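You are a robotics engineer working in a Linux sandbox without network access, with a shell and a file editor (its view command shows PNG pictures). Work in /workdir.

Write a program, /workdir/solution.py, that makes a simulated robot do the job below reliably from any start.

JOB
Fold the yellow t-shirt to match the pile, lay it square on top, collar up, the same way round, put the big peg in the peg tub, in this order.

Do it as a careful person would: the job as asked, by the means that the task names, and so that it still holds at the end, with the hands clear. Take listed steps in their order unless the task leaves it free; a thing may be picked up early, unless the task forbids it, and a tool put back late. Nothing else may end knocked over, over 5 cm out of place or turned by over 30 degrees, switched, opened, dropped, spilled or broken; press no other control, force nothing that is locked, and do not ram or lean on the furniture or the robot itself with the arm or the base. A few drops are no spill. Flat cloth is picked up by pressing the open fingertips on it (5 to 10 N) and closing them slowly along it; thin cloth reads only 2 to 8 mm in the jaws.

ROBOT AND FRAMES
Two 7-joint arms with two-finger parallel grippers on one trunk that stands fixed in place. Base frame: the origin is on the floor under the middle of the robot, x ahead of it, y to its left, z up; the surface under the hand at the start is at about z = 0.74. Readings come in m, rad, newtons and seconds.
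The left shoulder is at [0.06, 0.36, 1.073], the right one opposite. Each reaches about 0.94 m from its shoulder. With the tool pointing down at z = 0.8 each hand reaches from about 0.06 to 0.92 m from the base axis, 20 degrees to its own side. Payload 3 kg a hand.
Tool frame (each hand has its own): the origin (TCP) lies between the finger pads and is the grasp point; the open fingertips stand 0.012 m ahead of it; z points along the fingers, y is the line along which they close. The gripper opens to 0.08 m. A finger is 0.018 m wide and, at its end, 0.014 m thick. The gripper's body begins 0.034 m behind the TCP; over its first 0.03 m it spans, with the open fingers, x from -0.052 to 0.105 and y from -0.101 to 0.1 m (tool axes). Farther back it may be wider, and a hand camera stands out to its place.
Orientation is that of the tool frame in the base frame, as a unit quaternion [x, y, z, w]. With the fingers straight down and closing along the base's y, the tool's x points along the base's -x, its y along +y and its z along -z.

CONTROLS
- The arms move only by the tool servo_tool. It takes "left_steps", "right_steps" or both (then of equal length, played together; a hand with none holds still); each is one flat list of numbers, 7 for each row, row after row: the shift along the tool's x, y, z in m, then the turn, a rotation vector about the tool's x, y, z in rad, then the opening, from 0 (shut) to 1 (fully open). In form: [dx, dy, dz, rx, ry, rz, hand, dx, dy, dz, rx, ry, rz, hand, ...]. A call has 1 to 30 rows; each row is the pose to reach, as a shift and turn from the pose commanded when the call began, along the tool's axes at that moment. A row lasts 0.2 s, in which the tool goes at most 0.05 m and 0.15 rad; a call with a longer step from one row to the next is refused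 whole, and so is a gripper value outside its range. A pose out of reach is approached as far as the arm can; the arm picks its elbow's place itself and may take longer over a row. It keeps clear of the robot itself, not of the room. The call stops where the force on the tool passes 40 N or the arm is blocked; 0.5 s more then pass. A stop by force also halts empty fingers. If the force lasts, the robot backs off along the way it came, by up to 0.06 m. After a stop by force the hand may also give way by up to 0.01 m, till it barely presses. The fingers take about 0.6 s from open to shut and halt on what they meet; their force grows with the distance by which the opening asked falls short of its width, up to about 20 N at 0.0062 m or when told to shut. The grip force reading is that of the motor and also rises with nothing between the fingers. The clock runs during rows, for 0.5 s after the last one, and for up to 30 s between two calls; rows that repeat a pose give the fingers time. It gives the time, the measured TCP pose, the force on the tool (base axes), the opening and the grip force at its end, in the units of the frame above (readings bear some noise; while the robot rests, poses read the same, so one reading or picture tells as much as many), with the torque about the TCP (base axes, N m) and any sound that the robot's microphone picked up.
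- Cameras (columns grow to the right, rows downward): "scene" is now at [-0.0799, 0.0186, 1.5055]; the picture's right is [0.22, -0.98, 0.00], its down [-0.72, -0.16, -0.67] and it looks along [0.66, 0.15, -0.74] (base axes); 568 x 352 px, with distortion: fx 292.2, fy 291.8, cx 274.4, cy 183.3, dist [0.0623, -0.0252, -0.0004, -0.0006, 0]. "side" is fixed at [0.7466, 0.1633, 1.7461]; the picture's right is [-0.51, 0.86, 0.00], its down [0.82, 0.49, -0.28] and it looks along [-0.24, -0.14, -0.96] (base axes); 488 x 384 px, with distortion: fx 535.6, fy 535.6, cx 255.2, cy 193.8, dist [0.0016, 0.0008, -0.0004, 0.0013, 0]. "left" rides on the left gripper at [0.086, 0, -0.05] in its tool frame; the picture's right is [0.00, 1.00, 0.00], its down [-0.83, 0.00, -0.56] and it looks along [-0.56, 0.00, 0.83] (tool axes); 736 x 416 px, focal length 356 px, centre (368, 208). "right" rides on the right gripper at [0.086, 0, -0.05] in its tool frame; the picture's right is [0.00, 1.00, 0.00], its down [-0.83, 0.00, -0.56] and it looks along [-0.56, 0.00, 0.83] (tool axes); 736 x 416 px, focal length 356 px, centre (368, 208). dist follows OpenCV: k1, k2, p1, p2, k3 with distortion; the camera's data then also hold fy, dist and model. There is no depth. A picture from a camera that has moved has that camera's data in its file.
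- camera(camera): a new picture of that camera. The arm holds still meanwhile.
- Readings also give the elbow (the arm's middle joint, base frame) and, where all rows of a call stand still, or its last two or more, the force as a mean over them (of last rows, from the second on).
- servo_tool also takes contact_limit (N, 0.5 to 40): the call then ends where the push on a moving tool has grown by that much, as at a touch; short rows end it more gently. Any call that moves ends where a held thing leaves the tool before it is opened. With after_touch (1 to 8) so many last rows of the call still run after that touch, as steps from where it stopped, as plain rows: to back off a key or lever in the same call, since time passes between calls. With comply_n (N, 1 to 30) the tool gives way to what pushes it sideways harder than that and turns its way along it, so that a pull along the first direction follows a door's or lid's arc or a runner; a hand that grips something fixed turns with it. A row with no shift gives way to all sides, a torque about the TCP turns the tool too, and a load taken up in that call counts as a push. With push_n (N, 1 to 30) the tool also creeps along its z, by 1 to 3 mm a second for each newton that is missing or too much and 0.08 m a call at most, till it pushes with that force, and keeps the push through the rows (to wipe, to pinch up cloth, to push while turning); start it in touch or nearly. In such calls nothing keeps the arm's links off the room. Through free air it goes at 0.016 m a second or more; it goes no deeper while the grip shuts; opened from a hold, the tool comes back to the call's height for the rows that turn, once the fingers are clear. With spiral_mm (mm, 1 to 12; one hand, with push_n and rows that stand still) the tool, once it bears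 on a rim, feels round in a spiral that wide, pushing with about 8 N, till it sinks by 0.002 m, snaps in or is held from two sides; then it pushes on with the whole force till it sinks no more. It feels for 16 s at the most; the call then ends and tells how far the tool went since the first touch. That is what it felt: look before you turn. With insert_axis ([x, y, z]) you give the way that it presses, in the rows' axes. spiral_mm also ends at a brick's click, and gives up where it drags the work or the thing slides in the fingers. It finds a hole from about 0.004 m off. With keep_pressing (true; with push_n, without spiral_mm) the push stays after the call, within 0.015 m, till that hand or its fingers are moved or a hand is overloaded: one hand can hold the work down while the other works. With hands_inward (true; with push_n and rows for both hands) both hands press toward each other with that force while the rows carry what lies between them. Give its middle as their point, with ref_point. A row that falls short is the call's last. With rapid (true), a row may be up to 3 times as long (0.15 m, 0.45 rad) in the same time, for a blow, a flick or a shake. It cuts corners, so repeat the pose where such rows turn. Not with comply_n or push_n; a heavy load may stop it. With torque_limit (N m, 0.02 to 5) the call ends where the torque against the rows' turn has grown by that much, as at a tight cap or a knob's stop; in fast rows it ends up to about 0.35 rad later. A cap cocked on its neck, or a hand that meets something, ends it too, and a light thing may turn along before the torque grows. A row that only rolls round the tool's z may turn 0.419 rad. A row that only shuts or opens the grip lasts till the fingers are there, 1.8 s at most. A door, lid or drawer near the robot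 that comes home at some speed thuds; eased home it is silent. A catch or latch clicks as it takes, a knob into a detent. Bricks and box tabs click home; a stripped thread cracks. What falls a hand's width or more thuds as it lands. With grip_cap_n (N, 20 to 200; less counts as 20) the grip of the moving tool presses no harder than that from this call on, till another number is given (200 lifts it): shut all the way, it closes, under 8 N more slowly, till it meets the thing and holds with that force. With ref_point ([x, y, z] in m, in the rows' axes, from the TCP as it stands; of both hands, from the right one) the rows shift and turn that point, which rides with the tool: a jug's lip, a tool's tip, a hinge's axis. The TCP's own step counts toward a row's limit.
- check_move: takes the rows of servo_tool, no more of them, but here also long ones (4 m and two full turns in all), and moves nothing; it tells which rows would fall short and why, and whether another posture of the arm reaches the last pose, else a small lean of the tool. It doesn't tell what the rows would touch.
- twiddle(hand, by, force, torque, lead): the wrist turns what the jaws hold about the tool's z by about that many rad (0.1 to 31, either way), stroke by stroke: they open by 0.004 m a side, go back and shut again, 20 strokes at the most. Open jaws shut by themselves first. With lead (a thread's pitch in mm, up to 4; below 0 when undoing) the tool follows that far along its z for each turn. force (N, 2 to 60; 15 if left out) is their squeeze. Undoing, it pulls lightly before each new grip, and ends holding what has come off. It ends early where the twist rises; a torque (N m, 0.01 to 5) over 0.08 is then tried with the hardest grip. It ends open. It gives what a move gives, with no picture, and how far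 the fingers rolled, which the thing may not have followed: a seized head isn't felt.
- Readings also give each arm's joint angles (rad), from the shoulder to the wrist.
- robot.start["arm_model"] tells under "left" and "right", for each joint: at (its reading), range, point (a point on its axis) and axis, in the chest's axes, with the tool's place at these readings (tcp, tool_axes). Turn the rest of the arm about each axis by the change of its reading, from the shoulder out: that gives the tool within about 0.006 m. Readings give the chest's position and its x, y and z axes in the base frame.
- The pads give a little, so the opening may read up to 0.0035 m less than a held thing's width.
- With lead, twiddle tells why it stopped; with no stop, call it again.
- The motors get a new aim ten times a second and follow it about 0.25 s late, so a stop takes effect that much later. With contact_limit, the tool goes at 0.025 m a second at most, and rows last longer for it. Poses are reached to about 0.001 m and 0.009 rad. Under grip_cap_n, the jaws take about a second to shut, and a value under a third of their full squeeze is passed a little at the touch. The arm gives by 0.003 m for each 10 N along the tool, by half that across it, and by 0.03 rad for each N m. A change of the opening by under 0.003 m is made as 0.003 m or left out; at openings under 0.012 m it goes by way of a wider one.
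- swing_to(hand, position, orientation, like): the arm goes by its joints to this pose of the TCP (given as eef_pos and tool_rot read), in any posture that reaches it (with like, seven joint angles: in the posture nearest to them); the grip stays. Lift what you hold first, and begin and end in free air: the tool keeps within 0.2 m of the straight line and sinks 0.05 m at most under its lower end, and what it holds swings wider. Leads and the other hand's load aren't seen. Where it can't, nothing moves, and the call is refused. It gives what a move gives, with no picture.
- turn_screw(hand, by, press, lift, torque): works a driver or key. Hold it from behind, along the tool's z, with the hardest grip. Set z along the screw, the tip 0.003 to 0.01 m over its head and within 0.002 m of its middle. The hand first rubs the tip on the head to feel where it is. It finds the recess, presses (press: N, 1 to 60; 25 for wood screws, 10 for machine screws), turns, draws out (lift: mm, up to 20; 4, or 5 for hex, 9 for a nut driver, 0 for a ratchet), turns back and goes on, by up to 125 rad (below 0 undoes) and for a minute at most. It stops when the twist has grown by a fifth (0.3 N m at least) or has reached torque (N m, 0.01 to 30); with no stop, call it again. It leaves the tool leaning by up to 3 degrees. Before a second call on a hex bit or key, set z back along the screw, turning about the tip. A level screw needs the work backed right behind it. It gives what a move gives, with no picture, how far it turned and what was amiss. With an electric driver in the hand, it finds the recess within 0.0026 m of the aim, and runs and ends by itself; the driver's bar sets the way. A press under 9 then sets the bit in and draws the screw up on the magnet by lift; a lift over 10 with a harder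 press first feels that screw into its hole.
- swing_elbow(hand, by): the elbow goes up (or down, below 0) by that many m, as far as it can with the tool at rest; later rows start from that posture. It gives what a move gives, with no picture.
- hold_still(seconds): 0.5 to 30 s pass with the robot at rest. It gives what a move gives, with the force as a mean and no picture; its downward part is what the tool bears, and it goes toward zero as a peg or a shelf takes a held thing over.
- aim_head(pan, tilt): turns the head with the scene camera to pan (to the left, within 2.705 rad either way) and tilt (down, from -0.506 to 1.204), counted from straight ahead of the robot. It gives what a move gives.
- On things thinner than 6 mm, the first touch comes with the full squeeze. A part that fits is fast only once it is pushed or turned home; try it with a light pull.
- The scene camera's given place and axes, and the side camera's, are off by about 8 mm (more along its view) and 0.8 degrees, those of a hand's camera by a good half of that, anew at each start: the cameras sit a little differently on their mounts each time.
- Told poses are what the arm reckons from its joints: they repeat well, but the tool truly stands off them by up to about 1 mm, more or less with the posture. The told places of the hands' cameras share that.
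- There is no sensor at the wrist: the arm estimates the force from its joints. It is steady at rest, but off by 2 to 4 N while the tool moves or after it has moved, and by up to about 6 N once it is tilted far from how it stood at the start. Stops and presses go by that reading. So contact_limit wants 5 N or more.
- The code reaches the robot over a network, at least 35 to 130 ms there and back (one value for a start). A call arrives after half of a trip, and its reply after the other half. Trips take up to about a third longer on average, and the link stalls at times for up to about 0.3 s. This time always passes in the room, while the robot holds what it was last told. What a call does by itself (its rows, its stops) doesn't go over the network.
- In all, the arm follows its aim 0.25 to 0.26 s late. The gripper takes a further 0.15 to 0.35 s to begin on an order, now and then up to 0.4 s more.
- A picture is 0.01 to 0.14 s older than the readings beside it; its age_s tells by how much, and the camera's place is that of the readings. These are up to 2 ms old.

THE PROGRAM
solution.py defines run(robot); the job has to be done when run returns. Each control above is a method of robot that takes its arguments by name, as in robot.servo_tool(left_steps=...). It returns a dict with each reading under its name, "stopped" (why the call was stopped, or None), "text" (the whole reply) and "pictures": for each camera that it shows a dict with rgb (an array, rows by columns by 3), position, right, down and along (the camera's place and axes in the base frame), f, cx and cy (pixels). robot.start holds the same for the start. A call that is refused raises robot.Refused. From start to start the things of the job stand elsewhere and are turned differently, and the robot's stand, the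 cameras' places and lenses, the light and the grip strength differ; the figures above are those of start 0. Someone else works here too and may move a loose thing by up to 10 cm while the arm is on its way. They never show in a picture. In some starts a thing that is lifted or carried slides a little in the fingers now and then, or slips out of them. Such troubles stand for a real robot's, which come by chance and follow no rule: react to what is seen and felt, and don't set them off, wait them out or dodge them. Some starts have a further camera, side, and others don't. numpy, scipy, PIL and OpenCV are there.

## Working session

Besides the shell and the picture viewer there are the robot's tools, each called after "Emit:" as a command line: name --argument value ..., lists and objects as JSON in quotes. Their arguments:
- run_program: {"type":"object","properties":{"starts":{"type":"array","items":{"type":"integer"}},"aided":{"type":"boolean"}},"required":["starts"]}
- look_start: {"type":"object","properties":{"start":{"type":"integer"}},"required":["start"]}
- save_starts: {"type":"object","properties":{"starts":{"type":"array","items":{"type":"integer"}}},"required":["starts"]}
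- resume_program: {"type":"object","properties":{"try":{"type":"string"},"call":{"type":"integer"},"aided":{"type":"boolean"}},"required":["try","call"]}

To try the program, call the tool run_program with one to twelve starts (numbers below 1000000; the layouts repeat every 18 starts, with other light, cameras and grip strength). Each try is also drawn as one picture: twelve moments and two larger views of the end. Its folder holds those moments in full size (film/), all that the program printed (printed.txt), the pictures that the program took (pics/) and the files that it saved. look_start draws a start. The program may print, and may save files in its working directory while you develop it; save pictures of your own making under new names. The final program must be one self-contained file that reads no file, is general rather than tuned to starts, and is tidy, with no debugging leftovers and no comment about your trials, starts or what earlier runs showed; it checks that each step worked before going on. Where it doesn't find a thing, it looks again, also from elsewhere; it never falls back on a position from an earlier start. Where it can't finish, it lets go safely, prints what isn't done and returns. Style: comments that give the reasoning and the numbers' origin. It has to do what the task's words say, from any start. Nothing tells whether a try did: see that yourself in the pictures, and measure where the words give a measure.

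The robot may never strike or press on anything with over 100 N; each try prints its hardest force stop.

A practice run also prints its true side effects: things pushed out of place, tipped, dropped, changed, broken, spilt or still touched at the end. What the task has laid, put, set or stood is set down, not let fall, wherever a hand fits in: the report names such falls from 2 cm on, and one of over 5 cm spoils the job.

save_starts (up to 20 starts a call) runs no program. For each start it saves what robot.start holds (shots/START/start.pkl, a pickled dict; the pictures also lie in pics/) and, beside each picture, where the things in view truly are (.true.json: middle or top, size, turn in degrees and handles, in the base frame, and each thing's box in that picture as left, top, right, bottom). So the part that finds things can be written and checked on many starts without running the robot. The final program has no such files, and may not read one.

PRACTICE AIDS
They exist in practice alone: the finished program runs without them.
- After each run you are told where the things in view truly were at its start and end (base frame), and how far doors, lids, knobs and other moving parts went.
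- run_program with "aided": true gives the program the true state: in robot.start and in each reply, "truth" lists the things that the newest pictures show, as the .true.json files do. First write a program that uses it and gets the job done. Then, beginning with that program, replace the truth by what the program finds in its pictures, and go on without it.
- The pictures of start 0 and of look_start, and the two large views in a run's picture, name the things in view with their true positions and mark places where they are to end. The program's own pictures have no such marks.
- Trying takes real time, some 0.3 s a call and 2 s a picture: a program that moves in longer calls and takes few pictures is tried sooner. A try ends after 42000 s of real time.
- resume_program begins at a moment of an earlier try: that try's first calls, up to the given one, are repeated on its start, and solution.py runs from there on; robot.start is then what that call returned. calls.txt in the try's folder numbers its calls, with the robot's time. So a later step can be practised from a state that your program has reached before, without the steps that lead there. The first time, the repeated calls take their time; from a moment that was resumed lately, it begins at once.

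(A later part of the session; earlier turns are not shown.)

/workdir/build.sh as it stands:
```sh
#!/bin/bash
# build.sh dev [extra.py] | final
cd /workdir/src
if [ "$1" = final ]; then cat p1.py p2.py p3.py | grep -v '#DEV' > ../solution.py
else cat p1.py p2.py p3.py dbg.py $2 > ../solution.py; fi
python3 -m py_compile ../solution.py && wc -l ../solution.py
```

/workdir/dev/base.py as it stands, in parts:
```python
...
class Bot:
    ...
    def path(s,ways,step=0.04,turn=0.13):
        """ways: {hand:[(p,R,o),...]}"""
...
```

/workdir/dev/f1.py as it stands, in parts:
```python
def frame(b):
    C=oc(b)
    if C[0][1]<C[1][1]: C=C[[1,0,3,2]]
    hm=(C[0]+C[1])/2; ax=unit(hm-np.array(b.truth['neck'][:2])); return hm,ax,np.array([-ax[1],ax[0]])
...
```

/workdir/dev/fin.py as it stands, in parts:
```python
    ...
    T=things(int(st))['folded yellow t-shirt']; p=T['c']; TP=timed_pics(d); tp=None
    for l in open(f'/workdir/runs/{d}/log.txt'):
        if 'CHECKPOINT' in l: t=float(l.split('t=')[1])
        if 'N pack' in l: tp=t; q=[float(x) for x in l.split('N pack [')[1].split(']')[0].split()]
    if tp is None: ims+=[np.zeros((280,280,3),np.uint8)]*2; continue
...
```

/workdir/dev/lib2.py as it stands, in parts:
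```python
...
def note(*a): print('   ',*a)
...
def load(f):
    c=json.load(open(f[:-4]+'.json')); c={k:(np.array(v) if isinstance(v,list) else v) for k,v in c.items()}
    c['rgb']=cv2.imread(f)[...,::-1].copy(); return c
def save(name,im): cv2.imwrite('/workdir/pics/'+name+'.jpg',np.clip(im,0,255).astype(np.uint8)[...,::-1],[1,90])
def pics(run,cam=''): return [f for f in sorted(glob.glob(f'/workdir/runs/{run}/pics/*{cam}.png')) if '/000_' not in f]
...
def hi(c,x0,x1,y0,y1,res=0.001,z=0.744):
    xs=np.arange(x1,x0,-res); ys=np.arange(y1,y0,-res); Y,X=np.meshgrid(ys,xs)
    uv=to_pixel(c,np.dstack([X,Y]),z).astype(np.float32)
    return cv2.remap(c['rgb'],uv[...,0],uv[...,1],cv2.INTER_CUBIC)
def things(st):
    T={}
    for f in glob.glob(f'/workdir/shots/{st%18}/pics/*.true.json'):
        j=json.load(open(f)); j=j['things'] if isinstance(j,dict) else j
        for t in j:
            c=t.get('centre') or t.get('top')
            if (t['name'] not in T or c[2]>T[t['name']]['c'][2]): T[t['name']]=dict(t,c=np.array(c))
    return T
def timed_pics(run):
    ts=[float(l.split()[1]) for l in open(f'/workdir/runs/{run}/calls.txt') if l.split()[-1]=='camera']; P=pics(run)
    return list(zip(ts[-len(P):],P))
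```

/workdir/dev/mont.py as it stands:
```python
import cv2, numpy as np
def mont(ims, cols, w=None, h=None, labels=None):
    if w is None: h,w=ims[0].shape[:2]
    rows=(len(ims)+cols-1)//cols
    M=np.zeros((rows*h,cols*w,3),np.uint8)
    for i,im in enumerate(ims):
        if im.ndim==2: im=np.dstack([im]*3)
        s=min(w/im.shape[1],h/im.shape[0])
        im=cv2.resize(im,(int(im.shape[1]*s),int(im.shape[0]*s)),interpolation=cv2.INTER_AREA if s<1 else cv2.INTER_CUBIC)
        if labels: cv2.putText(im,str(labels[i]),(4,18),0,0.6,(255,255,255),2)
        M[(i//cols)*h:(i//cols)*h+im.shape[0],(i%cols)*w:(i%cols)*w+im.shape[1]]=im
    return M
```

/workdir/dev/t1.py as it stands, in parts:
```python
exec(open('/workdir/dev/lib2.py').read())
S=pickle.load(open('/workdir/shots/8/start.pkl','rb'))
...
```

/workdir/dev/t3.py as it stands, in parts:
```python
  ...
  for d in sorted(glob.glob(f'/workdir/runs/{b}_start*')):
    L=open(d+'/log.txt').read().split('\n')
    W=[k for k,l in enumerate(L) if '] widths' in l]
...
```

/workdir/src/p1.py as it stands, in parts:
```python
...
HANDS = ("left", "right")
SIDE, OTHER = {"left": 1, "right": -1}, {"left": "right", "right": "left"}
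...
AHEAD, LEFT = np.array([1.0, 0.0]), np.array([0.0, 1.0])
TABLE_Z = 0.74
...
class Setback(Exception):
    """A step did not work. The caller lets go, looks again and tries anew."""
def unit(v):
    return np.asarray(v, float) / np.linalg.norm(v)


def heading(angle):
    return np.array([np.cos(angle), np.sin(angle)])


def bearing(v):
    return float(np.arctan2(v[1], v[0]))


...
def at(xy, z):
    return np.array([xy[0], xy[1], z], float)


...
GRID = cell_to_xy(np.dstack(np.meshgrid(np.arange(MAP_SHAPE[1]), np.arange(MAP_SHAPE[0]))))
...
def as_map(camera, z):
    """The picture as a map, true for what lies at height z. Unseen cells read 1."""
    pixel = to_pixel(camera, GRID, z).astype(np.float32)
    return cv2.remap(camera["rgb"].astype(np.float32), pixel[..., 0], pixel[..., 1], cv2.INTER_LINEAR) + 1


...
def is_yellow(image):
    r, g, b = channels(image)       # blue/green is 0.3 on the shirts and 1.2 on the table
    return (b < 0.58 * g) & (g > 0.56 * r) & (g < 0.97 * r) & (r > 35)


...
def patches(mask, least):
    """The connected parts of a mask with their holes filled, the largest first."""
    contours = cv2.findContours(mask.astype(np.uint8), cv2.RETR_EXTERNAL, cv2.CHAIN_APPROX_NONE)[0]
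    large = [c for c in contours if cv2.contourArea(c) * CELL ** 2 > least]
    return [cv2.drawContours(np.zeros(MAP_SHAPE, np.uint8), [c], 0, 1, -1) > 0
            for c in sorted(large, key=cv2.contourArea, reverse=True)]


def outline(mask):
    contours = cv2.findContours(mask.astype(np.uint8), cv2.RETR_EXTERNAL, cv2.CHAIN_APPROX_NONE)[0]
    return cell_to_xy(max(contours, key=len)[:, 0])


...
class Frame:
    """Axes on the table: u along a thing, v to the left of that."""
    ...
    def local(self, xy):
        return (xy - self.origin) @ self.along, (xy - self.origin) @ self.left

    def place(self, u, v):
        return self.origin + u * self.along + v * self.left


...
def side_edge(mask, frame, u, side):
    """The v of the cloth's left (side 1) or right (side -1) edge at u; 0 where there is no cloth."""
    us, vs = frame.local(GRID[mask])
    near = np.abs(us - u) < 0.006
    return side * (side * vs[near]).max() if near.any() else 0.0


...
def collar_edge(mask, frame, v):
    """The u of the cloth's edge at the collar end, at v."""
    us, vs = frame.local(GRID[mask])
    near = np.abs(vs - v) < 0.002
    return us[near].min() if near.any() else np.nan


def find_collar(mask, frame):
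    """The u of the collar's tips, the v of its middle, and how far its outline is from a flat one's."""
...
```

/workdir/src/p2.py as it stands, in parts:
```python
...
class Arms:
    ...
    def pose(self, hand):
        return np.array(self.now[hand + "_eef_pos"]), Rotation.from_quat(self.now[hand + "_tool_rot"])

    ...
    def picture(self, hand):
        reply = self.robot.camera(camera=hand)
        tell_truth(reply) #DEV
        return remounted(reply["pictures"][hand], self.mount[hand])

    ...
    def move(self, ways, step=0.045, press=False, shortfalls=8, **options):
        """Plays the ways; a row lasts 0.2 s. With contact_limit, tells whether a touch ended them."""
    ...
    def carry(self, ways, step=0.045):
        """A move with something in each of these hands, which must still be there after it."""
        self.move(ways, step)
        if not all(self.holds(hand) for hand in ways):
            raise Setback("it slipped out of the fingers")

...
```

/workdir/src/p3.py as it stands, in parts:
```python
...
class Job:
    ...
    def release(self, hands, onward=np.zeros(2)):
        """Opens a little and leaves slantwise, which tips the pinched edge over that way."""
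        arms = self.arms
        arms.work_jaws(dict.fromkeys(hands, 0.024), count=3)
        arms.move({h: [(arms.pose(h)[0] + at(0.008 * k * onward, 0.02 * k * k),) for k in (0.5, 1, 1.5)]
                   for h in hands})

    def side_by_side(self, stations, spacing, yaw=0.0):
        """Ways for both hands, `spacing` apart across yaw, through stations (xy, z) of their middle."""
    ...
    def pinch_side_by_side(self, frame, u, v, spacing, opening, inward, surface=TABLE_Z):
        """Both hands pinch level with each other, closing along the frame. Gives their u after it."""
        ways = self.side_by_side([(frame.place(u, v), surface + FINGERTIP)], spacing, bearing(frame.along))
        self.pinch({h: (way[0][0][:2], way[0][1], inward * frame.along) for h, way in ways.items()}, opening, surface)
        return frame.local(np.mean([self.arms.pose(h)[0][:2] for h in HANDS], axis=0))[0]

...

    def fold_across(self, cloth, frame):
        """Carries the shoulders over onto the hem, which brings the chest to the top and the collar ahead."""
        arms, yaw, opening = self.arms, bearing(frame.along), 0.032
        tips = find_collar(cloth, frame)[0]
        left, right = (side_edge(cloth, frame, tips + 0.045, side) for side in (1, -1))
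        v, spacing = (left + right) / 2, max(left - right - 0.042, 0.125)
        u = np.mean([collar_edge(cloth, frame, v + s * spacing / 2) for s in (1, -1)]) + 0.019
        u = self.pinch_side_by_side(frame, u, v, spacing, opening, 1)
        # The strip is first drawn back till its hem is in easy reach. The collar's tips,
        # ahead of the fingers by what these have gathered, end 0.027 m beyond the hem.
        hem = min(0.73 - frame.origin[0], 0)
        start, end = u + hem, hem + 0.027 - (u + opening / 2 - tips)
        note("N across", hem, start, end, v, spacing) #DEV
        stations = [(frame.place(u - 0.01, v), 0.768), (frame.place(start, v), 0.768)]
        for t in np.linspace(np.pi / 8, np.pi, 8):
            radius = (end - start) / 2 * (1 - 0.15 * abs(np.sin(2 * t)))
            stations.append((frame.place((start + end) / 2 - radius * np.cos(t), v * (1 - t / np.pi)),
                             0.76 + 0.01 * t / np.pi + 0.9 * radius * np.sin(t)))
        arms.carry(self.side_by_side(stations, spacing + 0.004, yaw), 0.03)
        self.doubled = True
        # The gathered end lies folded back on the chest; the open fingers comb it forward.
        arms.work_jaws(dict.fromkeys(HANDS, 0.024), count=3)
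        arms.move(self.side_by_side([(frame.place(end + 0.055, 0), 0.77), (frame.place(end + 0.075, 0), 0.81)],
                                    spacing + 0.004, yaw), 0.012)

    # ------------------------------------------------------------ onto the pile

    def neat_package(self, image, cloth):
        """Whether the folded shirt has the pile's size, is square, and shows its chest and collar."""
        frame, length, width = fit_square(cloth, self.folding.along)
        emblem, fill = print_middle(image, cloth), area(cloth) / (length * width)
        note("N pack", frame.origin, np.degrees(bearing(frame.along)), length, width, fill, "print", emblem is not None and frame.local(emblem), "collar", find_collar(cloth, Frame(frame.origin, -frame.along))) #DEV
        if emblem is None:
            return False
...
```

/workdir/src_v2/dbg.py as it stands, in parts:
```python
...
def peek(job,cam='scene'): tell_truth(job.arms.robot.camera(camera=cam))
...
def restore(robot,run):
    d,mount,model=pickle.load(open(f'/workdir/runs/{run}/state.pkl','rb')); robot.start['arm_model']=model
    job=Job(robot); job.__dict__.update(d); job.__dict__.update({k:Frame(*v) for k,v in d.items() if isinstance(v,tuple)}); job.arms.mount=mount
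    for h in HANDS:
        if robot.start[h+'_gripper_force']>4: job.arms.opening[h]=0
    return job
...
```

View /workdir/pics/a.jpg

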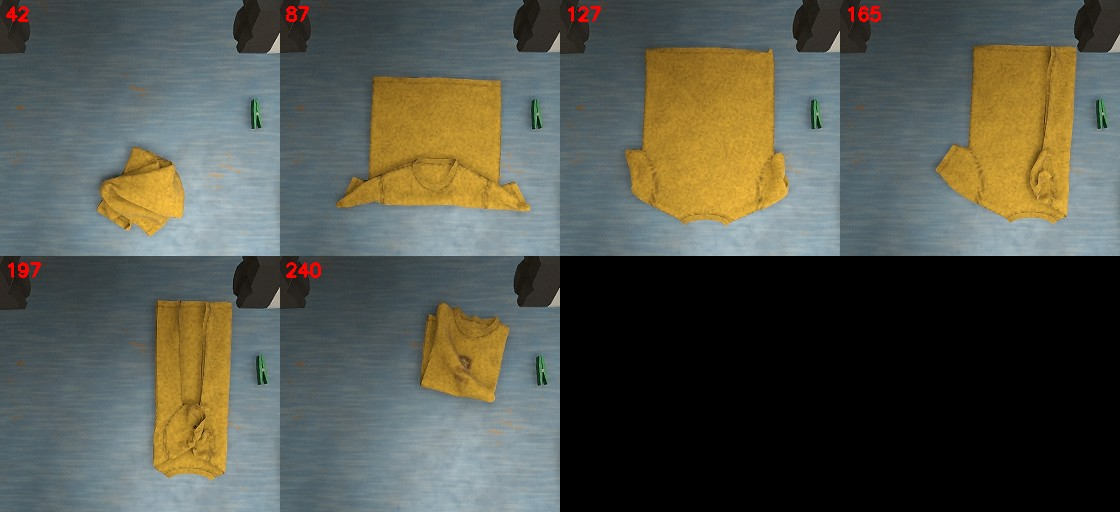

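```bash
cd /workdir; cat > src/x_sweep.py <<'E'

def run(robot):
    import json
    Q=json.load(open('/workdir/exp.json')); name,path=Q.pop(0); json.dump(Q,open('/workdir/exp.json','w'))
    job=restore(robot,'029_start%d'%START); arms=job.arms
    for h in HANDS: arms.opening[h]=0.024
    P={h:arms.pose(h)[0] for h in HANDS}
    note('VARIANT',name,path)
    arms.move({h:[(at(P[h][:2]+du*AHEAD,z),) for du,z in path] for h in HANDS},0.012)
    arms.move({h:[(at(P[h][:2]-0.06*AHEAD+0.04*SIDE[h]*LEFT,0.93),None,0.08)] for h in HANDS})
    peek(job,'left')
E
cat > exp.json <<'E'
[["A",[[0.02,0.775],[0.04,0.79],[0.055,0.82]]],
 ["D",[[0.012,0.78],[0.035,0.793],[0.07,0.798],[0.08,0.82]]],
 ["E",[[0.006,0.79],[0.012,0.815]]]]
E
cat > dev/sw.py <<'E'
exec(open('/workdir/dev/lib2.py').read())
ims=[]
for d in sorted(glob.glob('/workdir/runs/*_start*')):
    if int(os.path.basename(d)[:3])<int(sys.argv[1]): continue
    L=open(d+'/log.txt').read().split('\n'); v=[l for l in L if 'VARIANT' in l][0].split()[-0:]
    name=d[-3:]+' '+[l for l in L if 'VARIANT' in l][0].split('VARIANT')[1].split()[0]
    print(name,[l for l in L if 'TRUTH' in l][-1][13:])
    im=hi(load(pics(os.path.basename(d))[-1]),.5,.8,-.04,.26,0.001,0.756).copy(); cv2.putText(im,name,(3,16),0,0.55,(255,0,0),2); ims.append(im)
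save('a',mont(ims,5,240,240))
E
./build.sh dev x_sweep.py
```

```text
1306 ../solution.py
```

Emit:
resume_program --try "029_start570" --call 109 --aided true

```text
start 570: the program ran to its end; ended at 234 s after 3 calls; force stops 0; side effects: none; picture: runs/031_start570/film.png
truly, at the start (base frame, m): yellow t-shirt middle [0.428, 0.203, 0.762], its own corners (two of the hem, then the upper outer ends) [[0.377, 0.181, 0.743], [0.433, 0.208, 0.742], [0.459, 0.139, 0.741], [0.389, 0.319, 0.742]], the middle of its top edge [0.476, 0.236, 0.742], 22% lying open; big peg middle [0.618, -0.071, 0.748], turned 5.0 degrees; peg tub top [0.58, -0.37, 0.744], turned -90.0 degrees; folded yellow t-shirt middle [0.37, -0.244, 0.771], turned -87.0 degrees; peg tub middle [0.58, -0.37, 0.765], turned -90.0 degrees; folded yellow t-shirt middle [0.37, -0.251, 0.75], turned -90.0 degrees
truly, at the end (base frame, m): yellow t-shirt middle [0.633, 0.1, 0.754], its own corners (two of the hem, then the upper outer ends) [[0.724, 0.143, 0.754], [0.72, 0.075, 0.752], [0.612, 0.038, 0.76], [0.679, 0.102, 0.745]], the middle of its top edge [0.738, 0.081, 0.748], 28% lying open; big peg middle [0.618, -0.084, 0.748], turned 7.0 degrees; peg tub top [0.58, -0.37, 0.744], turned -90.0 degrees; folded yellow t-shirt middle [0.37, -0.244, 0.771], turned -87.0 degrees; peg tub middle [0.58, -0.37, 0.765], turned -90.0 degrees; folded yellow t-shirt middle [0.37, -0.251, 0.75], turned -90.0 degrees
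```

Emit:
resume_program --try "029_start570" --call 109 --aided true

```text
start 570: the program ran to its end; ended at 235 s after 3 calls; force stops 0; side effects: none; picture: runs/032_start570/film.png
truly, at the start (base frame, m): yellow t-shirt middle [0.428, 0.203, 0.762], its own corners (two of the hem, then the upper outer ends) [[0.377, 0.181, 0.743], [0.433, 0.208, 0.742], [0.459, 0.139, 0.741], [0.389, 0.319, 0.742]], the middle of its top edge [0.476, 0.236, 0.742], 22% lying open; big peg middle [0.618, -0.071, 0.748], turned 5.0 degrees; peg tub top [0.58, -0.37, 0.744], turned -90.0 degrees; folded yellow t-shirt middle [0.37, -0.244, 0.771], turned -87.0 degrees; peg tub middle [0.58, -0.37, 0.765], turned -90.0 degrees; folded yellow t-shirt middle [0.37, -0.251, 0.75], turned -90.0 degrees
truly, at the end (base frame, m): yellow t-shirt middle [0.64, 0.101, 0.755], its own corners (two of the hem, then the upper outer ends) [[0.72, 0.143, 0.754], [0.72, 0.079, 0.75], [0.615, 0.038, 0.759], [0.688, 0.102, 0.745]], the middle of its top edge [0.746, 0.079, 0.742], 28% lying open; big peg middle [0.618, -0.084, 0.748], turned 7.0 degrees; peg tub top [0.58, -0.37, 0.744], turned -90.0 degrees; folded yellow t-shirt middle [0.37, -0.244, 0.771], turned -87.0 degrees; peg tub middle [0.58, -0.37, 0.765], turned -90.0 degrees; folded yellow t-shirt middle [0.37, -0.251, 0.75], turned -90.0 degrees
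```

Emit:
resume_program --try "029_start570" --call 109 --aided true

```text
start 570: the program ran to its end; ended at 233 s after 3 calls; force stops 0; side effects: none; picture: runs/033_start570/film.png
truly, at the start (base frame, m): yellow t-shirt middle [0.428, 0.203, 0.762], its own corners (two of the hem, then the upper outer ends) [[0.377, 0.181, 0.743], [0.433, 0.208, 0.742], [0.459, 0.139, 0.741], [0.389, 0.319, 0.742]], the middle of its top edge [0.476, 0.236, 0.742], 22% lying open; big peg middle [0.618, -0.071, 0.748], turned 5.0 degrees; peg tub top [0.58, -0.37, 0.744], turned -90.0 degrees; folded yellow t-shirt middle [0.37, -0.244, 0.771], turned -87.0 degrees; peg tub middle [0.58, -0.37, 0.765], turned -90.0 degrees; folded yellow t-shirt middle [0.37, -0.251, 0.75], turned -90.0 degrees
truly, at the end (base frame, m): yellow t-shirt middle [0.617, 0.094, 0.753], its own corners (two of the hem, then the upper outer ends) [[0.711, 0.145, 0.755], [0.714, 0.077, 0.753], [0.606, 0.033, 0.76], [0.66, 0.1, 0.745]], the middle of its top edge [0.717, 0.074, 0.756], 27% lying open; big peg middle [0.618, -0.084, 0.748], turned 7.0 degrees; peg tub top [0.58, -0.37, 0.744], turned -90.0 degrees; folded yellow t-shirt middle [0.37, -0.244, 0.771], turned -87.0 degrees; peg tub middle [0.58, -0.37, 0.765], turned -90.0 degrees; folded yellow t-shirt middle [0.37, -0.251, 0.75], turned -90.0 degrees
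```

```bash
cd /workdir; python3 dev/sw.py 31
```

```text
570 A [[[.724 .143 .754] [.72 .075 .752] [.612 .038 .76] [.679 .102 .745]] [.738 .081 .748] .28 .791 'C' [[.755 .17 .764] [.549 .199 .748] [.531 .028 .78] [.718 -.002 .751]]]
570 D [[[.72 .143 .754] [.72 .079 .75] [.615 .038 .759] [.688 .102 .745]] [.746 .079 .742] .28 .803 'C' [[.773 .168 .756] [.551 .195 .759] [.55 .027 .776] [.721 -.001 .748]]]
570 E [[[.711 .145 .755] [.714 .077 .753] [.606 .033 .76] [.66 .1 .745]] [.717 .074 .756] .27 .78 'C' [[.708 .205 .742] [.525 .189 .762] [.516 .013 .756] [.723 .018 .743]]]
```

View /workdir/pics/a.jpg

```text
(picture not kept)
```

```bash
cd /workdir; cat > dev/ed.py <<'E'
def sub(path, a, b, n=1):
    s=open(path).read(); assert s.count(a)>=1,(path,a[:60]); assert n==0 or s.count(a)==n,(path,a[:60],s.count(a)); open(path,'w').write(s.replace(a,b))
def between(path, a, b, new):
    s=open(path).read(); i=s.index(a); j=s.index(b,i) if b else len(s); open(path,'w').write(s[:i]+new+s[j:])
P1,P2,P3='/workdir/src/p1.py','/workdir/src/p2.py','/workdir/src/p3.py'
E
python3 - <<'E'
exec(open('/workdir/dev/ed.py').read())
between(P3,'    def fold_across(','    # ------------------------------------------------------------ onto the pile','''    def see_hem_below(self, frame, width):
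        """While the shoulders are in the air: the middle of the hem, expected at the frame's origin."""
        yellow = np.any([is_yellow(as_map(self.arms.picture(h), TABLE_Z + 0.008)) for h in HANDS], axis=0)
        u, v = frame.local(GRID)
        # Further back, the cloth that hangs from the hands is in the way.
        for end in patches(yellow & (np.abs(u) < 0.06) & (np.abs(v) < 0.16), 0.003)[:1]:
            us, vs = frame.local(GRID[end])
            right, left = np.percentile(vs, [1, 99])
            note("N hem", left - right - width, (left + right) / 2, np.percentile(frame.local(outline(end))[0], 80)) #DEV
            if abs(left - right - width) < 0.025:
                return frame.place(np.percentile(frame.local(outline(end))[0], 80), (left + right) / 2)
        return frame.origin

    def fold_across(self, cloth, frame):
        """Carries the shoulders over onto the hem, which brings the chest to the top and the collar ahead."""
        arms, opening = self.arms, 0.032
        tips = find_collar(cloth, frame)[0]
        left, right = (side_edge(cloth, frame, tips + 0.045, side) for side in (1, -1))
        v, spacing = (left + right) / 2, max(left - right - 0.038, 0.125)
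        u = np.mean([collar_edge(cloth, frame, v + s * spacing / 2) for s in (1, -1)]) + 0.019
        u = self.pinch_side_by_side(frame, u, v, spacing, opening, 1)
        # The collar's tips end ahead of the fingers by what these have gathered, less 0.012 m for its curl.
        # With them 0.028 m beyond the hem, the package is as long as the pile and hides the hem.
        beyond = 0.028 - (u + opening / 2 - tips - 0.012)
        # The strip is first drawn back till its hem is in easy reach; lifting draws it 0.012 m more.
        drawn = min(0.73 - frame.origin[0], 0)
        start, hem = frame.place(u + drawn, v), frame.place(drawn - 0.012, 0)

        def arc(end, eighths):
            stations = []
            for t in np.array(eighths) * np.pi / 8:
                radius = (end - start) / 2 * (1 - 0.15 * abs(np.sin(2 * t)))
                stations.append(((start + end) / 2 - radius * np.cos(t),
                                 0.76 + 0.01 * t / np.pi + 0.9 * np.linalg.norm(radius) * np.sin(t)))
            return stations

        stations = [(frame.place(u - 0.01, v), 0.768), (start, 0.768)] + arc(hem + beyond * frame.along, range(1, 6))
        arms.carry(self.side_by_side(stations, spacing + 0.004, bearing(frame.along)), 0.03)
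        # The lower half may have swung round meanwhile, so the landing is aimed at where it now lies.
        width = side_edge(cloth, frame, -0.03, 1) - side_edge(cloth, frame, -0.03, -1)
        hem = self.see_hem_below(Frame(hem, frame.along), width)
        along = unit(hem - start + v * frame.left)
        arms.carry(self.side_by_side(arc(hem + beyond * along, range(6, 9)), spacing + 0.004, bearing(along)), 0.03)
        self.folding, self.doubled = Frame(hem, along), True
        self.release(HANDS, along)

''')
E
./build.sh dev
```

```text
1316 ../solution.py
```

Emit:
run_program --starts '[576,578,580,581,582,584,585,586,588,589,592,593]' --aided true

```text
start 576: the program ran to its end; ended at 289 s after 144 calls; force stops 0; side effects: none; picture: runs/034_start576/film.png
truly, at the start (base frame, m): yellow t-shirt middle [0.519, 0.344, 0.762], its own corners (two of the hem, then the upper outer ends) [[0.47, 0.318, 0.743], [0.523, 0.35, 0.742], [0.555, 0.283, 0.741], [0.47, 0.456, 0.742]], the middle of its top edge [0.563, 0.381, 0.742], 22% lying open; big peg middle [0.694, -0.053, 0.748], turned -11.0 degrees; peg tub top [0.65, -0.256, 0.744], turned 26.0 degrees; peg tub middle [0.65, -0.256, 0.765], turned 26.0 degrees; folded yellow t-shirt middle [0.41, -0.269, 0.771], turned -92.0 degrees; folded yellow t-shirt middle [0.409, -0.28, 0.75], turned -95.0 degrees
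truly, at the end (base frame, m): yellow t-shirt middle [0.407, -0.272, 0.795], its own corners (two of the hem, then the upper outer ends) [[0.494, -0.24, 0.789], [0.484, -0.327, 0.791], [0.419, -0.336, 0.794], [0.407, -0.285, 0.786]], the middle of its top edge [0.525, -0.262, 0.783], 30% lying open; big peg middle [0.647, -0.257, 0.752], turned -1.0 degrees; peg tub top [0.65, -0.256, 0.744], turned 26.0 degrees

start 578: the program ran to its end; ended at 1903 s after 857 calls; force stops 0; side effects: none; picture: runs/034_start578/film.png
truly, at the start (base frame, m): yellow t-shirt middle [0.553, 0.213, 0.762], its own corners (two of the hem, then the upper outer ends) [[0.5, 0.195, 0.743], [0.557, 0.218, 0.742], [0.578, 0.147, 0.741], [0.522, 0.332, 0.742]], the middle of its top edge [0.602, 0.242, 0.742], 22% lying open; big peg middle [0.589, -0.121, 0.748], turned 52.0 degrees; peg tub top [0.68, -0.42, 0.744], turned -90.0 degrees; folded yellow t-shirt middle [0.467, -0.334, 0.771], turned -84.0 degrees; folded yellow t-shirt middle [0.469, -0.339, 0.75], turned -87.0 degrees; peg tub middle [0.68, -0.42, 0.765], turned -90.0 degrees
truly, at the end (base frame, m): yellow t-shirt middle [0.464, -0.333, 0.797], its own corners (two of the hem, then the upper outer ends) [[0.561, -0.287, 0.791], [0.554, -0.357, 0.796], [0.482, -0.373, 0.791], [0.405, -0.287, 0.792]], the middle of its top edge [0.568, -0.307, 0.793], 26% lying open; big peg middle [0.682, -0.418, 0.752], turned -26.0 degrees; peg tub top [0.677, -0.419, 0.744], turned -90.0 degrees

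start 580: the program ran to its end; ended at 1117 s after 525 calls; force stops 0; side effects: none; picture: runs/034_start580/film.png
truly, at the start (base frame, m): yellow t-shirt middle [0.474, 0.211, 0.762], its own corners (two of the hem, then the upper outer ends) [[0.423, 0.189, 0.743], [0.479, 0.216, 0.742], [0.505, 0.148, 0.741], [0.435, 0.327, 0.742]], the middle of its top edge [0.522, 0.244, 0.742], 22% lying open; big peg middle [0.657, -0.204, 0.748], turned 100.0 degrees; peg tub top [0.68, -0.42, 0.744], turned -90.0 degrees; peg tub middle [0.68, -0.42, 0.765], turned -90.0 degrees; folded yellow t-shirt middle [0.46, -0.277, 0.771], turned -85.0 degrees; folded yellow t-shirt middle [0.462, -0.282, 0.75], turned -87.0 degrees
truly, at the end (base frame, m): yellow t-shirt middle [0.457, -0.274, 0.796], its own corners (two of the hem, then the upper outer ends) [[0.532, -0.236, 0.792], [0.541, -0.314, 0.793], [0.481, -0.338, 0.796], [0.48, -0.219, 0.79]], the middle of its top edge [0.558, -0.273, 0.783], 26% lying open; big peg middle [0.68, -0.42, 0.752], turned 110.0 degrees; peg tub top [0.68, -0.42, 0.744], turned -90.0 degrees

start 581: the program ran to its end; ended at 1293 s after 626 calls; force stops 0; side effects: none; picture: runs/034_start581/film.png
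truly, at the start (base frame, m): yellow t-shirt middle [0.539, 0.324, 0.762], its own corners (two of the hem, then the upper outer ends) [[0.485, 0.312, 0.743], [0.544, 0.329, 0.742], [0.559, 0.257, 0.741], [0.518, 0.446, 0.742]], the middle of its top edge [0.591, 0.35, 0.742], 22% lying open; big peg middle [0.831, -0.209, 0.748], turned 159.0 degrees; peg tub top [0.73, -0.32, 0.744], turned -90.0 degrees
truly, at the end (base frame, m): yellow t-shirt middle [0.514, -0.195, 0.795], its own corners (two of the hem, then the upper outer ends) [[0.607, -0.174, 0.793], [0.601, -0.228, 0.79], [0.514, -0.218, 0.791], [0.507, -0.136, 0.791]], the middle of its top edge [0.628, -0.187, 0.783], 27% lying open; big peg middle [0.732, -0.323, 0.752], turned -51.0 degrees; peg tub top [0.73, -0.32, 0.744], turned -90.0 degrees

start 582: the program ran to its end; ended at 330 s after 159 calls; force stops 0; side effects: none; picture: runs/034_start582/film.png
truly, at the start (base frame, m): yellow t-shirt middle [0.501, 0.388, 0.762], its own corners (two of the hem, then the upper outer ends) [[0.452, 0.36, 0.743], [0.504, 0.394, 0.742], [0.539, 0.329, 0.741], [0.447, 0.499, 0.742]], the middle of its top edge [0.543, 0.427, 0.742], 22% lying open; big peg middle [0.761, 0.064, 0.748], turned -83.0 degrees; peg tub top [0.68, -0.27, 0.744], turned -90.0 degrees; peg tub middle [0.68, -0.27, 0.765], turned -90.0 degrees; folded yellow t-shirt middle [0.46, -0.225, 0.771], turned -85.0 degrees; folded yellow t-shirt middle [0.462, -0.23, 0.75], turned -88.0 degrees
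truly, at the end (base frame, m): yellow t-shirt middle [0.459, -0.224, 0.796], its own corners (two of the hem, then the upper outer ends) [[0.539, -0.172, 0.795], [0.55, -0.261, 0.792], [0.47, -0.289, 0.791], [0.467, -0.187, 0.799]], the middle of its top edge [0.565, -0.209, 0.783], 28% lying open; big peg middle [0.687, -0.272, 0.752], turned 158.0 degrees; peg tub top [0.68, -0.27, 0.744], turned -90.0 degrees

start 584: the program ran to its end; ended at 422 s after 202 calls; force stops 0; side effects: none; picture: runs/034_start584/film.png
truly, at the start (base frame, m): yellow t-shirt middle [0.487, 0.113, 0.762], its own corners (two of the hem, then the upper outer ends) [[0.432, 0.105, 0.743], [0.492, 0.117, 0.742], [0.5, 0.044, 0.741], [0.478, 0.235, 0.742]], the middle of its top edge [0.541, 0.133, 0.742], 22% lying open; big peg middle [0.595, -0.121, 0.748], turned 50.0 degrees; peg tub top [0.63, -0.47, 0.744], turned -90.0 degrees; folded yellow t-shirt middle [0.424, -0.367, 0.771], turned -90.0 degrees; folded yellow t-shirt middle [0.423, -0.376, 0.75], turned -92.0 degrees; peg tub middle [0.63, -0.47, 0.765], turned -90.0 degrees
truly, at the end (base frame, m): yellow t-shirt middle [0.405, -0.356, 0.8], its own corners (two of the hem, then the upper outer ends) [[0.503, -0.322, 0.783], [0.429, -0.31, 0.783], [0.447, -0.386, 0.786], [0.385, -0.306, 0.813]], the middle of its top edge [0.523, -0.344, 0.783], 27% lying open; big peg middle [0.636, -0.47, 0.752], turned 150.0 degrees; peg tub top [0.63, -0.47, 0.744], turned -90.0 degrees

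start 585: the program ran to its end; ended at 319 s after 160 calls; force stops 0; side effects: none; picture: runs/034_start585/film.png
truly, at the start (base frame, m): yellow t-shirt middle [0.433, 0.315, 0.762], its own corners (two of the hem, then the upper outer ends) [[0.382, 0.292, 0.743], [0.437, 0.32, 0.742], [0.464, 0.252, 0.741], [0.39, 0.43, 0.742]], the middle of its top edge [0.479, 0.349, 0.742], 22% lying open; big peg middle [0.616, -0.028, 0.748], turned 124.0 degrees; peg tub top [0.58, -0.37, 0.744], turned -90.0 degrees; folded yellow t-shirt middle [0.402, -0.166, 0.771], turned -103.0 degrees; folded yellow t-shirt middle [0.399, -0.176, 0.75], turned -106.0 degrees; peg tub middle [0.58, -0.37, 0.765], turned -90.0 degrees
truly, at the end (base frame, m): yellow t-shirt middle [0.374, -0.174, 0.798], its own corners (two of the hem, then the upper outer ends) [[0.366, -0.247, 0.783], [0.455, -0.222, 0.791], [0.399, -0.198, 0.8], [0.361, -0.1, 0.782]], the middle of its top edge [0.502, -0.158, 0.784], 28% lying open; big peg middle [0.58, -0.369, 0.752], turned 125.0 degrees; peg tub top [0.58, -0.37, 0.744], turned -90.0 degrees

start 586: the program ran to its end; ended at 646 s after 295 calls; force stops 0; side effects: none; picture: runs/034_start586/film.png
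truly, at the start (base frame, m): yellow t-shirt middle [0.501, 0.436, 0.762], its own corners (two of the hem, then the upper outer ends) [[0.452, 0.409, 0.743], [0.504, 0.442, 0.742], [0.538, 0.377, 0.741], [0.448, 0.547, 0.742]], the middle of its top edge [0.544, 0.474, 0.742], 22% lying open; big peg middle [0.619, -0.097, 0.748], turned -74.0 degrees; peg tub top [0.63, -0.22, 0.744], turned -90.0 degrees; peg tub middle [0.63, -0.22, 0.765], turned -90.0 degrees; folded yellow t-shirt middle [0.415, -0.152, 0.771], turned -91.0 degrees; folded yellow t-shirt middle [0.413, -0.161, 0.75], turned -93.0 degrees
truly, at the end (base frame, m): yellow t-shirt middle [0.412, -0.15, 0.795], its own corners (two of the hem, then the upper outer ends) [[0.5, -0.112, 0.795], [0.5, -0.193, 0.794], [0.402, -0.185, 0.798], [0.448, -0.116, 0.794]], the middle of its top edge [0.523, -0.151, 0.784], 28% lying open; big peg middle [0.632, -0.219, 0.752], turned -6.0 degrees; peg tub top [0.63, -0.22, 0.744], turned -90.0 degrees

start 588: the program ran to its end; ended at 321 s after 148 calls; force stops 0; side effects: none; picture: runs/034_start588/film.png
truly, at the start (base frame, m): yellow t-shirt middle [0.428, 0.203, 0.762], its own corners (two of the hem, then the upper outer ends) [[0.377, 0.181, 0.743], [0.433, 0.208, 0.742], [0.459, 0.139, 0.741], [0.389, 0.319, 0.742]], the middle of its top edge [0.476, 0.236, 0.742], 22% lying open; big peg middle [0.618, -0.071, 0.748], turned 5.0 degrees; peg tub top [0.58, -0.37, 0.744], turned -90.0 degrees; folded yellow t-shirt middle [0.37, -0.244, 0.771], turned -87.0 degrees; peg tub middle [0.58, -0.37, 0.765], turned -90.0 degrees; folded yellow t-shirt middle [0.37, -0.251, 0.75], turned -90.0 degrees
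truly, at the end (base frame, m): yellow t-shirt middle [0.37, -0.242, 0.794], its own corners (two of the hem, then the upper outer ends) [[0.457, -0.198, 0.794], [0.452, -0.288, 0.79], [0.386, -0.276, 0.796], [0.364, -0.163, 0.79]], the middle of its top edge [0.483, -0.219, 0.782], 30% lying open; big peg middle [0.584, -0.372, 0.752], turned 126.0 degrees; peg tub top [0.58, -0.37, 0.744], turned -90.0 degrees

start 589: the program ran to its end; ended at 1073 s after 641 calls; force stops 0; side effects: none; picture: runs/034_start589/film.png
truly, at the start (base frame, m): yellow t-shirt middle [0.473, 0.352, 0.762], its own corners (two of the hem, then the upper outer ends) [[0.431, 0.315, 0.743], [0.475, 0.358, 0.742], [0.522, 0.302, 0.741], [0.397, 0.449, 0.742]], the middle of its top edge [0.506, 0.399, 0.742], 22% lying open; big peg middle [0.579, -0.128, 0.748], turned -101.0 degrees; peg tub top [0.63, -0.32, 0.744], turned -90.0 degrees; folded yellow t-shirt middle [0.399, -0.242, 0.771], turned -88.0 degrees; folded yellow t-shirt middle [0.398, -0.25, 0.75], turned -91.0 degrees; peg tub middle [0.63, -0.32, 0.765], turned -90.0 degrees
truly, at the end (base frame, m): yellow t-shirt middle [0.477, -0.09, 0.768], its own corners (two of the hem, then the upper outer ends) [[0.505, 0.001, 0.748], [0.437, -0.15, 0.752], [0.47, -0.215, 0.783], [0.454, -0.141, 0.762]], the middle of its top edge [0.521, -0.071, 0.741], 25% lying open; big peg middle [0.65, -0.132, 0.748], turned -101.0 degrees; peg tub top [0.63, -0.32, 0.744], turned -90.0 degrees; folded yellow t-shirt middle [0.399, -0.242, 0.771], turned -88.0 degrees; folded yellow t-shirt middle [0.398, -0.25, 0.75], turned -91.0 degrees; peg tub middle [0.63, -0.32, 0.765], turned -90.0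 degrees
Not done: the shirt is not folded on the pile and the peg is not in the tub, as the left hand fell short of its goal.

start 592: the program ran to its end; ended at 310 s after 144 calls; force stops 0; side effects: none; picture: runs/034_start592/film.png
truly, at the start (base frame, m): yellow t-shirt middle [0.48, 0.267, 0.762], its own corners (two of the hem, then the upper outer ends) [[0.431, 0.239, 0.743], [0.483, 0.273, 0.742], [0.518, 0.208, 0.741], [0.426, 0.378, 0.742]], the middle of its top edge [0.522, 0.306, 0.742], 22% lying open; big peg middle [0.697, -0.193, 0.748], turned -121.0 degrees; peg tub top [0.58, -0.37, 0.744], turned -90.0 degrees; folded yellow t-shirt middle [0.352, -0.332, 0.771], turned -88.0 degrees; peg tub middle [0.58, -0.37, 0.765], turned -90.0 degrees; folded yellow t-shirt middle [0.351, -0.339, 0.75], turned -90.0 degrees
truly, at the end (base frame, m): yellow t-shirt middle [0.341, -0.335, 0.796], its own corners (two of the hem, then the upper outer ends) [[0.427, -0.28, 0.792], [0.422, -0.351, 0.792], [0.345, -0.368, 0.798], [0.328, -0.274, 0.791]], the middle of its top edge [0.454, -0.308, 0.783], 28% lying open; big peg middle [0.579, -0.369, 0.752], turned -20.0 degrees; peg tub top [0.58, -0.37, 0.744], turned -90.0 degrees

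start 593: the program ran to its end; ended at 1138 s after 548 calls; force stops 0; side effects: none; picture: runs/034_start593/film.png
truly, at the start (base frame, m): yellow t-shirt middle [0.627, 0.283, 0.762], its own corners (two of the hem, then the upper outer ends) [[0.572, 0.272, 0.743], [0.632, 0.288, 0.742], [0.645, 0.216, 0.741], [0.609, 0.405, 0.742]], the middle of its top edge [0.679, 0.308, 0.742], 22% lying open; big peg middle [0.811, -0.098, 0.748], turned -65.0 degrees; peg tub top [0.73, -0.32, 0.744], turned -90.0 degrees; folded yellow t-shirt middle [0.52, -0.155, 0.771], turned -88.0 degrees; folded yellow t-shirt middle [0.52, -0.162, 0.75], turned -90.0 degrees; peg tub middle [0.73, -0.32, 0.765], turned -90.0 degrees
truly, at the end (base frame, m): yellow t-shirt middle [0.521, -0.155, 0.795], its own corners (two of the hem, then the upper outer ends) [[0.606, -0.099, 0.791], [0.602, -0.199, 0.792], [0.537, -0.193, 0.787], [0.527, -0.107, 0.793]], the middle of its top edge [0.633, -0.142, 0.781], 29% lying open; big peg middle [0.731, -0.319, 0.752], turned -63.0 degrees; peg tub top [0.731, -0.32, 0.744], turned -90.0 degrees
```

```bash
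cd /workdir; cat > dev/sum2.py <<'E'
import re,glob,sys
for d in sorted(glob.glob(f'/workdir/runs/{sys.argv[1]}_start*')):
    st=d.split('start')[1]
    if len(sys.argv)>2 and st not in sys.argv[2:]: continue
    out=[]; t=0
    for l in open(d+'/log.txt'):
        l=l.strip().split('] ',1)[-1]; l=re.sub(r'(-?)0?\.(\d{3})\d',r'\1.\2',l.replace('-0.','-.').replace(' 0.',' .').replace('[0.','[.'))
        if 'CHECKPOINT' in l: t=int(float(l.split('t=')[1])); out.append('|')
        elif l.startswith('tab'): out.append('T')
        elif l.startswith('flat?'): out.append('F' if float(l.split('collar')[1].split()[0])<-.42 else 'h')
        elif l.startswith('widths'): w=re.findall(r'-?\d*\.\d+',l); out.append('w(%s %s %s c%s)'%(w[0],w[1],w[2],w[4]))
        elif l.startswith('N hem'): out.append('hem('+l[6:]+')')
        elif l.startswith('N pack'): out.append('\n    @%d PACK '%t+l.split('] ',1)[1]+'\n   ')
        elif l.startswith('N pile'): out.append('PILE '+l[7:]+'\n   ')
        elif l.startswith('SETBACK'): out.append('!!@%d '%t+l[8:].replace('Setback(','')[:75])
    s=' '.join(out); print(st,s[:1500])
E
python3 dev/sum2.py 034
```

```text
576 T | T | h | F | w(.259 .263 .276 c.013) | w(.196 .193 .188 c.017) hem(.004 -.005 .001) | 
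    @217 PACK -.000 .214 .196 .946 print [-.016 .009] collar [-.112 -.019 .003]
    PILE .004 .017 -.010 .009 print [.021 .006]
   
578 T | T | h | F | w(.250 .248 .266 c-.007) | w(.188 .182 .185 c-.005) hem(.004 -.000 .004) | 
    @211 PACK -3.110 .219 .186 .922 print [-.015 -.006] collar [-.112 .009 .001]
    PILE .003 .007 -.009 .002 print [.027 -.013]
    | | T | | T | | T | | T | | T | | h | F | w(.249 .258 .265 c.017) | w(.194 .191 .190 c.019) hem(.007 .006 -.001) | 
    @892 PACK 2.663 .212 .192 .931 print False collar [-.107 -.007 .001]
    T | | T | | | F !!@1118 'the fingers did not catch the cloth') | T | | | F | w(.232 .249 .263 c.005) | w(.199 .195 .188 c.005) hem(.027 .004 .007) | 
    @1385 PACK -2.337 .214 .199 .933 print [-.021 -.006] collar [-.108 .003 .002]
    PILE .004 .001 -.021 .011 print [.019 -.020]
    | | T | | T | | h | F | w(.251 .257 .269 c.011) | w(.185 .180 .172 c.005) hem(.006 -.003 .010) | 
    @1782 PACK -.690 .212 .184 .946 print [-.023 .011] collar [-.109 -.015 .002]
    PILE .003 .004 .000 .002 print [.017 .011]
    !!@1782 'the way leads out of reach')
580 T | T | h | F | w(.251 .253 .271 c.001) | w(.187 .185 .183 c.009) hem(.007 .002 .006) | 
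    @238 PACK -1.316 .216 .186 .940 print [-.018 .002] collar [-.108 -.001 .002]
    PILE .003 .012 -.003 .003 print [.027 -.002]
    | | T | | T | h | F | w(.259 .258 .279 c-.001) | w(.186 .179 .186 c.005) hem(.007 .004 .003) | 
    @571 PACK -2.489 .215 .194 .907 print False collar [-.110 -.011 .003]
    T | | h | T | | T | | h | F | F | F | w(.256 .249 .257 c-.003) | w(.192 .190 .196 c-.001) hem(.004 .002 .005) | 
    @1039 PACK -4.037 .212 .191 .927 print [-.019 .000] collar [-.108 .007 .002]
    PILE .003 .003 -.002 .010 print [.019 -.004]
   
581 T | T | h | F | w(.248 .257 .275 c.011) | w(.194 .183 .173 c.005) !!@186 'a move was stopped: stopped in row 4 (left hand): the arm was blocked (arm | T | | T | | T | | h | F | w(.254 .254 .278 c-.001) | w(.186 .190 .189 c-.001) hem(.058 -.023 .000) | 
    @563 PACK 1.316 .215 .186 .936 print False collar [-.108 -.001 .001]
    T | | T | | T | | h | F | w(.259 .266 .275 c.019) | w(.190 .181 .172 c.007) hem(.108 -.001 -.003) | 
    @926 PACK 1.302 .222 .186 .912 print [-.022 .013] collar [-.109 -.041 .002]
    PILE -.020 .000 -.007 .006 print [.018 .002]
    | !!@977 'the way leads out of reach') | T | | h | F | w(.260 .260 .273 c-.001) | w(.180 .176 .167 c-.001) hem(.002 -.009 .002) | 
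    @1213 PACK -.000 .220 .176 .936 print [-.020 .010] collar [-.108 .005 .003]
    PILE .004 .008 .002 .000 print [.020 .006]
   
582 T | T | h | F | w(.260 .256 .269 c-.005) | w(.194 .181 .182 c-.001) hem(.010 -.000 .006) | 
    @251 PACK -1.123 .213 .191 .941 print [-.016 .001] collar [-.108 .001 .001]
    PILE .002 .008 -.000 .010 print [.024 .002]
   
584 T | T | | T | | h | F | w(.257 .263 .270 c.021) | w(.188 .179 .169 c.001) hem(.006 .007 .001) | 
    @335 PACK .000 .218 .184 .920 print [-.016 .011] collar [-.108 -.013 .002]
    PILE -.012 .012 .002 .016 print [.021 .007]
   
585 T | T | h | F | w(.260 .270 .283 c.025) | w(.196 .188 .179 c.011) hem(.004 -.000 .004) | 
    @246 PACK .000 .230 .196 .913 print [-.021 .015] collar [-.111 -.043 .003]
    PILE -.017 .008 -.017 .001 print [.015 .005]
   
586 T | T | h | F | w(.257 .265 .282 c.015) | w(.197 .197 .190 c.023) hem(.004 -.002 .002) | 
    @254 PACK 4.134 .220 .197 .913 print [-.025 .013] collar [-.109 -.045 .003]
    PILE .002 .016 -.016 .014 print [.022 .010]
    | | T | | h | F | w(.255 .256 .270 c-.001) | w(.193 .189 .188 c.005) hem(.005 .002 .006) | 
    @559 PACK 5.856 .215 .190 .937 print [-.019 .004] collar [-.109 .005 .002]
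    PILE .004 .008 -.002 .010 print [.017 .001]
   
588 T | T | h | F | w(.259 .263 .275 c.017) | w(.195 .188 .185 c.019) hem(.009 -.001 .002) | 
    @236 PACK 5.587 .220 .198 .917 print [-.017 .014] collar [-.114 -.027 .003]
    PILE .003 .012 -.007 .014 print [.021 .008]
   
589 T | T | h | F | w(.249 .251 .266 c-.001) | w(.191 .189 .192 c.007) hem(.005 .002 .000) | 
    @242 PACK -.000 .218 .220 .857 print [-.030 -.000] collar [-.107 -.007 .005]
    T | | | F | F | F | w(.255 .267 .275 c.039) | w(.195 .193 .186 c.019) hem(.006 .012 .007) | 
    @536 PACK .000 .212 .194 .909 print [-.013 .013] collar [-.103 -.019 .005]
    PILE .003 .007 -.000 .026 print [.025 .019]
    | | | | | | | !!@804 'a move was stopped: stopped in row 23 (left hand): the held thing left the !!@804 'the left hand fell short of its goal') !!@804 'the left hand fell short of its goal') !!@804 'the left hand fell short of its goal') !!@804 'the left hand fell short of its goal') !!@804 'the left hand fell short of its goal') !!@804 'the left hand fell short of its goal') !!@804 'the left hand fell short of its goal') !!@804 'the left hand fell short of its goal') !!@804 'the left hand fell short of its goal') !!@804 'the left hand fell short of its goal') !!@804 'the left hand fell short of its goal') !!@804 'the left hand fell short of its goal') !!@804 'the left hand fell short of its goal') !!@804 'the left hand fell short of its goal') !!@804 'the left hand fell short of its goal') !!@804 'the left hand fell short of its goal') !!@804 'the left hand fell short of its goal') !!@804 'the left hand fell short of its goal') !!@804 'the left hand fell short of its goal') !!@804 'the left hand fell short of its goal') !!@804 'the left hand fell short of its goal') !!@804 'the left 
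592 T | T | h | F | w(.251 .257 .272 c.017) | w(.192 .185 .184 c.019) hem(.002 .002 .007) | 
    @225 PACK .000 .220 .190 .933 print [-.019 .005] collar [-.110 -.015 .002]
    PILE -.000 .010 -.010 -.002 print [.019 .000]
   
593 T | T | T | h | F | w(.250 .252 .273 c-.003) | w(.194 .186 .172 c-.005) hem(.006 -.022 .001) | 
    @276 PACK -1.193 .216 .193 .919 print False collar [-.107 -.007 .002]
    | | | | | | | | | | | | T | | T | | T | | h | F | w(.261 .267 .286 c.017) | w(.202 .194 .192 c.017) hem(.006 .009 .002) | 
    @1056 PACK 1.974 .217 .198 .940 print [-.019 .005] collar [-.111 -.011 .002]
    PILE .003 .012 -.008 .013 print [.022 .005]
   
```

```bash
cd /workdir; cat > dev/fin2.py <<'E'
exec(open('/workdir/dev/lib2.py').read())
# every package on the table, and the pile after it (python3 fin2.py RUN [first] [starts])
ims=[]; first='first' in sys.argv; only=[a for a in sys.argv[2:] if a.isdigit()]
for d in sorted(glob.glob(f'/workdir/runs/{sys.argv[1]}_start*')):
    d=os.path.basename(d); st=d.split('start')[1]
    if only and st not in only: continue
    T=things(int(st))['folded yellow t-shirt']; p=T['c']; TP=timed_pics(d); packs=[]
    for l in open(f'/workdir/runs/{d}/log.txt'):
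        if 'CHECKPOINT' in l: t=float(l.split('t=')[1])
        if ' t=' in l: now=float(l.split(' t=')[1].split()[0])
        if 'N pack' in l: packs.append([t,[float(x) for x in l.split('N pack [')[1].split(']')[0].split()],None])
        if 'N pile' in l and packs and packs[-1][2] is None: packs[-1][2]=now
    if 'last' in sys.argv: packs=packs[-1:]
    for tp,q,tl in packs[:1 if first else 9]:
        im=hi(load(min(TP,key=lambda f:abs(f[0]-tp))[1]),q[0]-.14,q[0]+.14,q[1]-.14,q[1]+.14,0.001,0.756).copy(); cv2.putText(im,st+' @%d'%tp,(3,16),0,0.55,(255,0,0),2); ims.append(im)
        if tl is None: ims.append(im*0); continue
        im=hi(load(min(TP,key=lambda f:abs(f[0]-tl))[1]),p[0]-0.14,p[0]+0.14,p[1]-0.14,p[1]+0.14,0.001,0.792).copy()
        fr=Frame(p[:2],heading(np.radians(T['yaw']+90)))
        cv2.polylines(im,[np.array([((p[:2]+0.14-fr.place(a*.1145,b*.0945))/0.001)[::-1] for a,b in((1,1),(1,-1),(-1,-1),(-1,1))]).astype(int)],True,(255,255,255),1)
        ims.append(im)
save('a',mont(ims,6,240,240))
E
python3 dev/fin2.py 034 first
```

```text
(no output)
```

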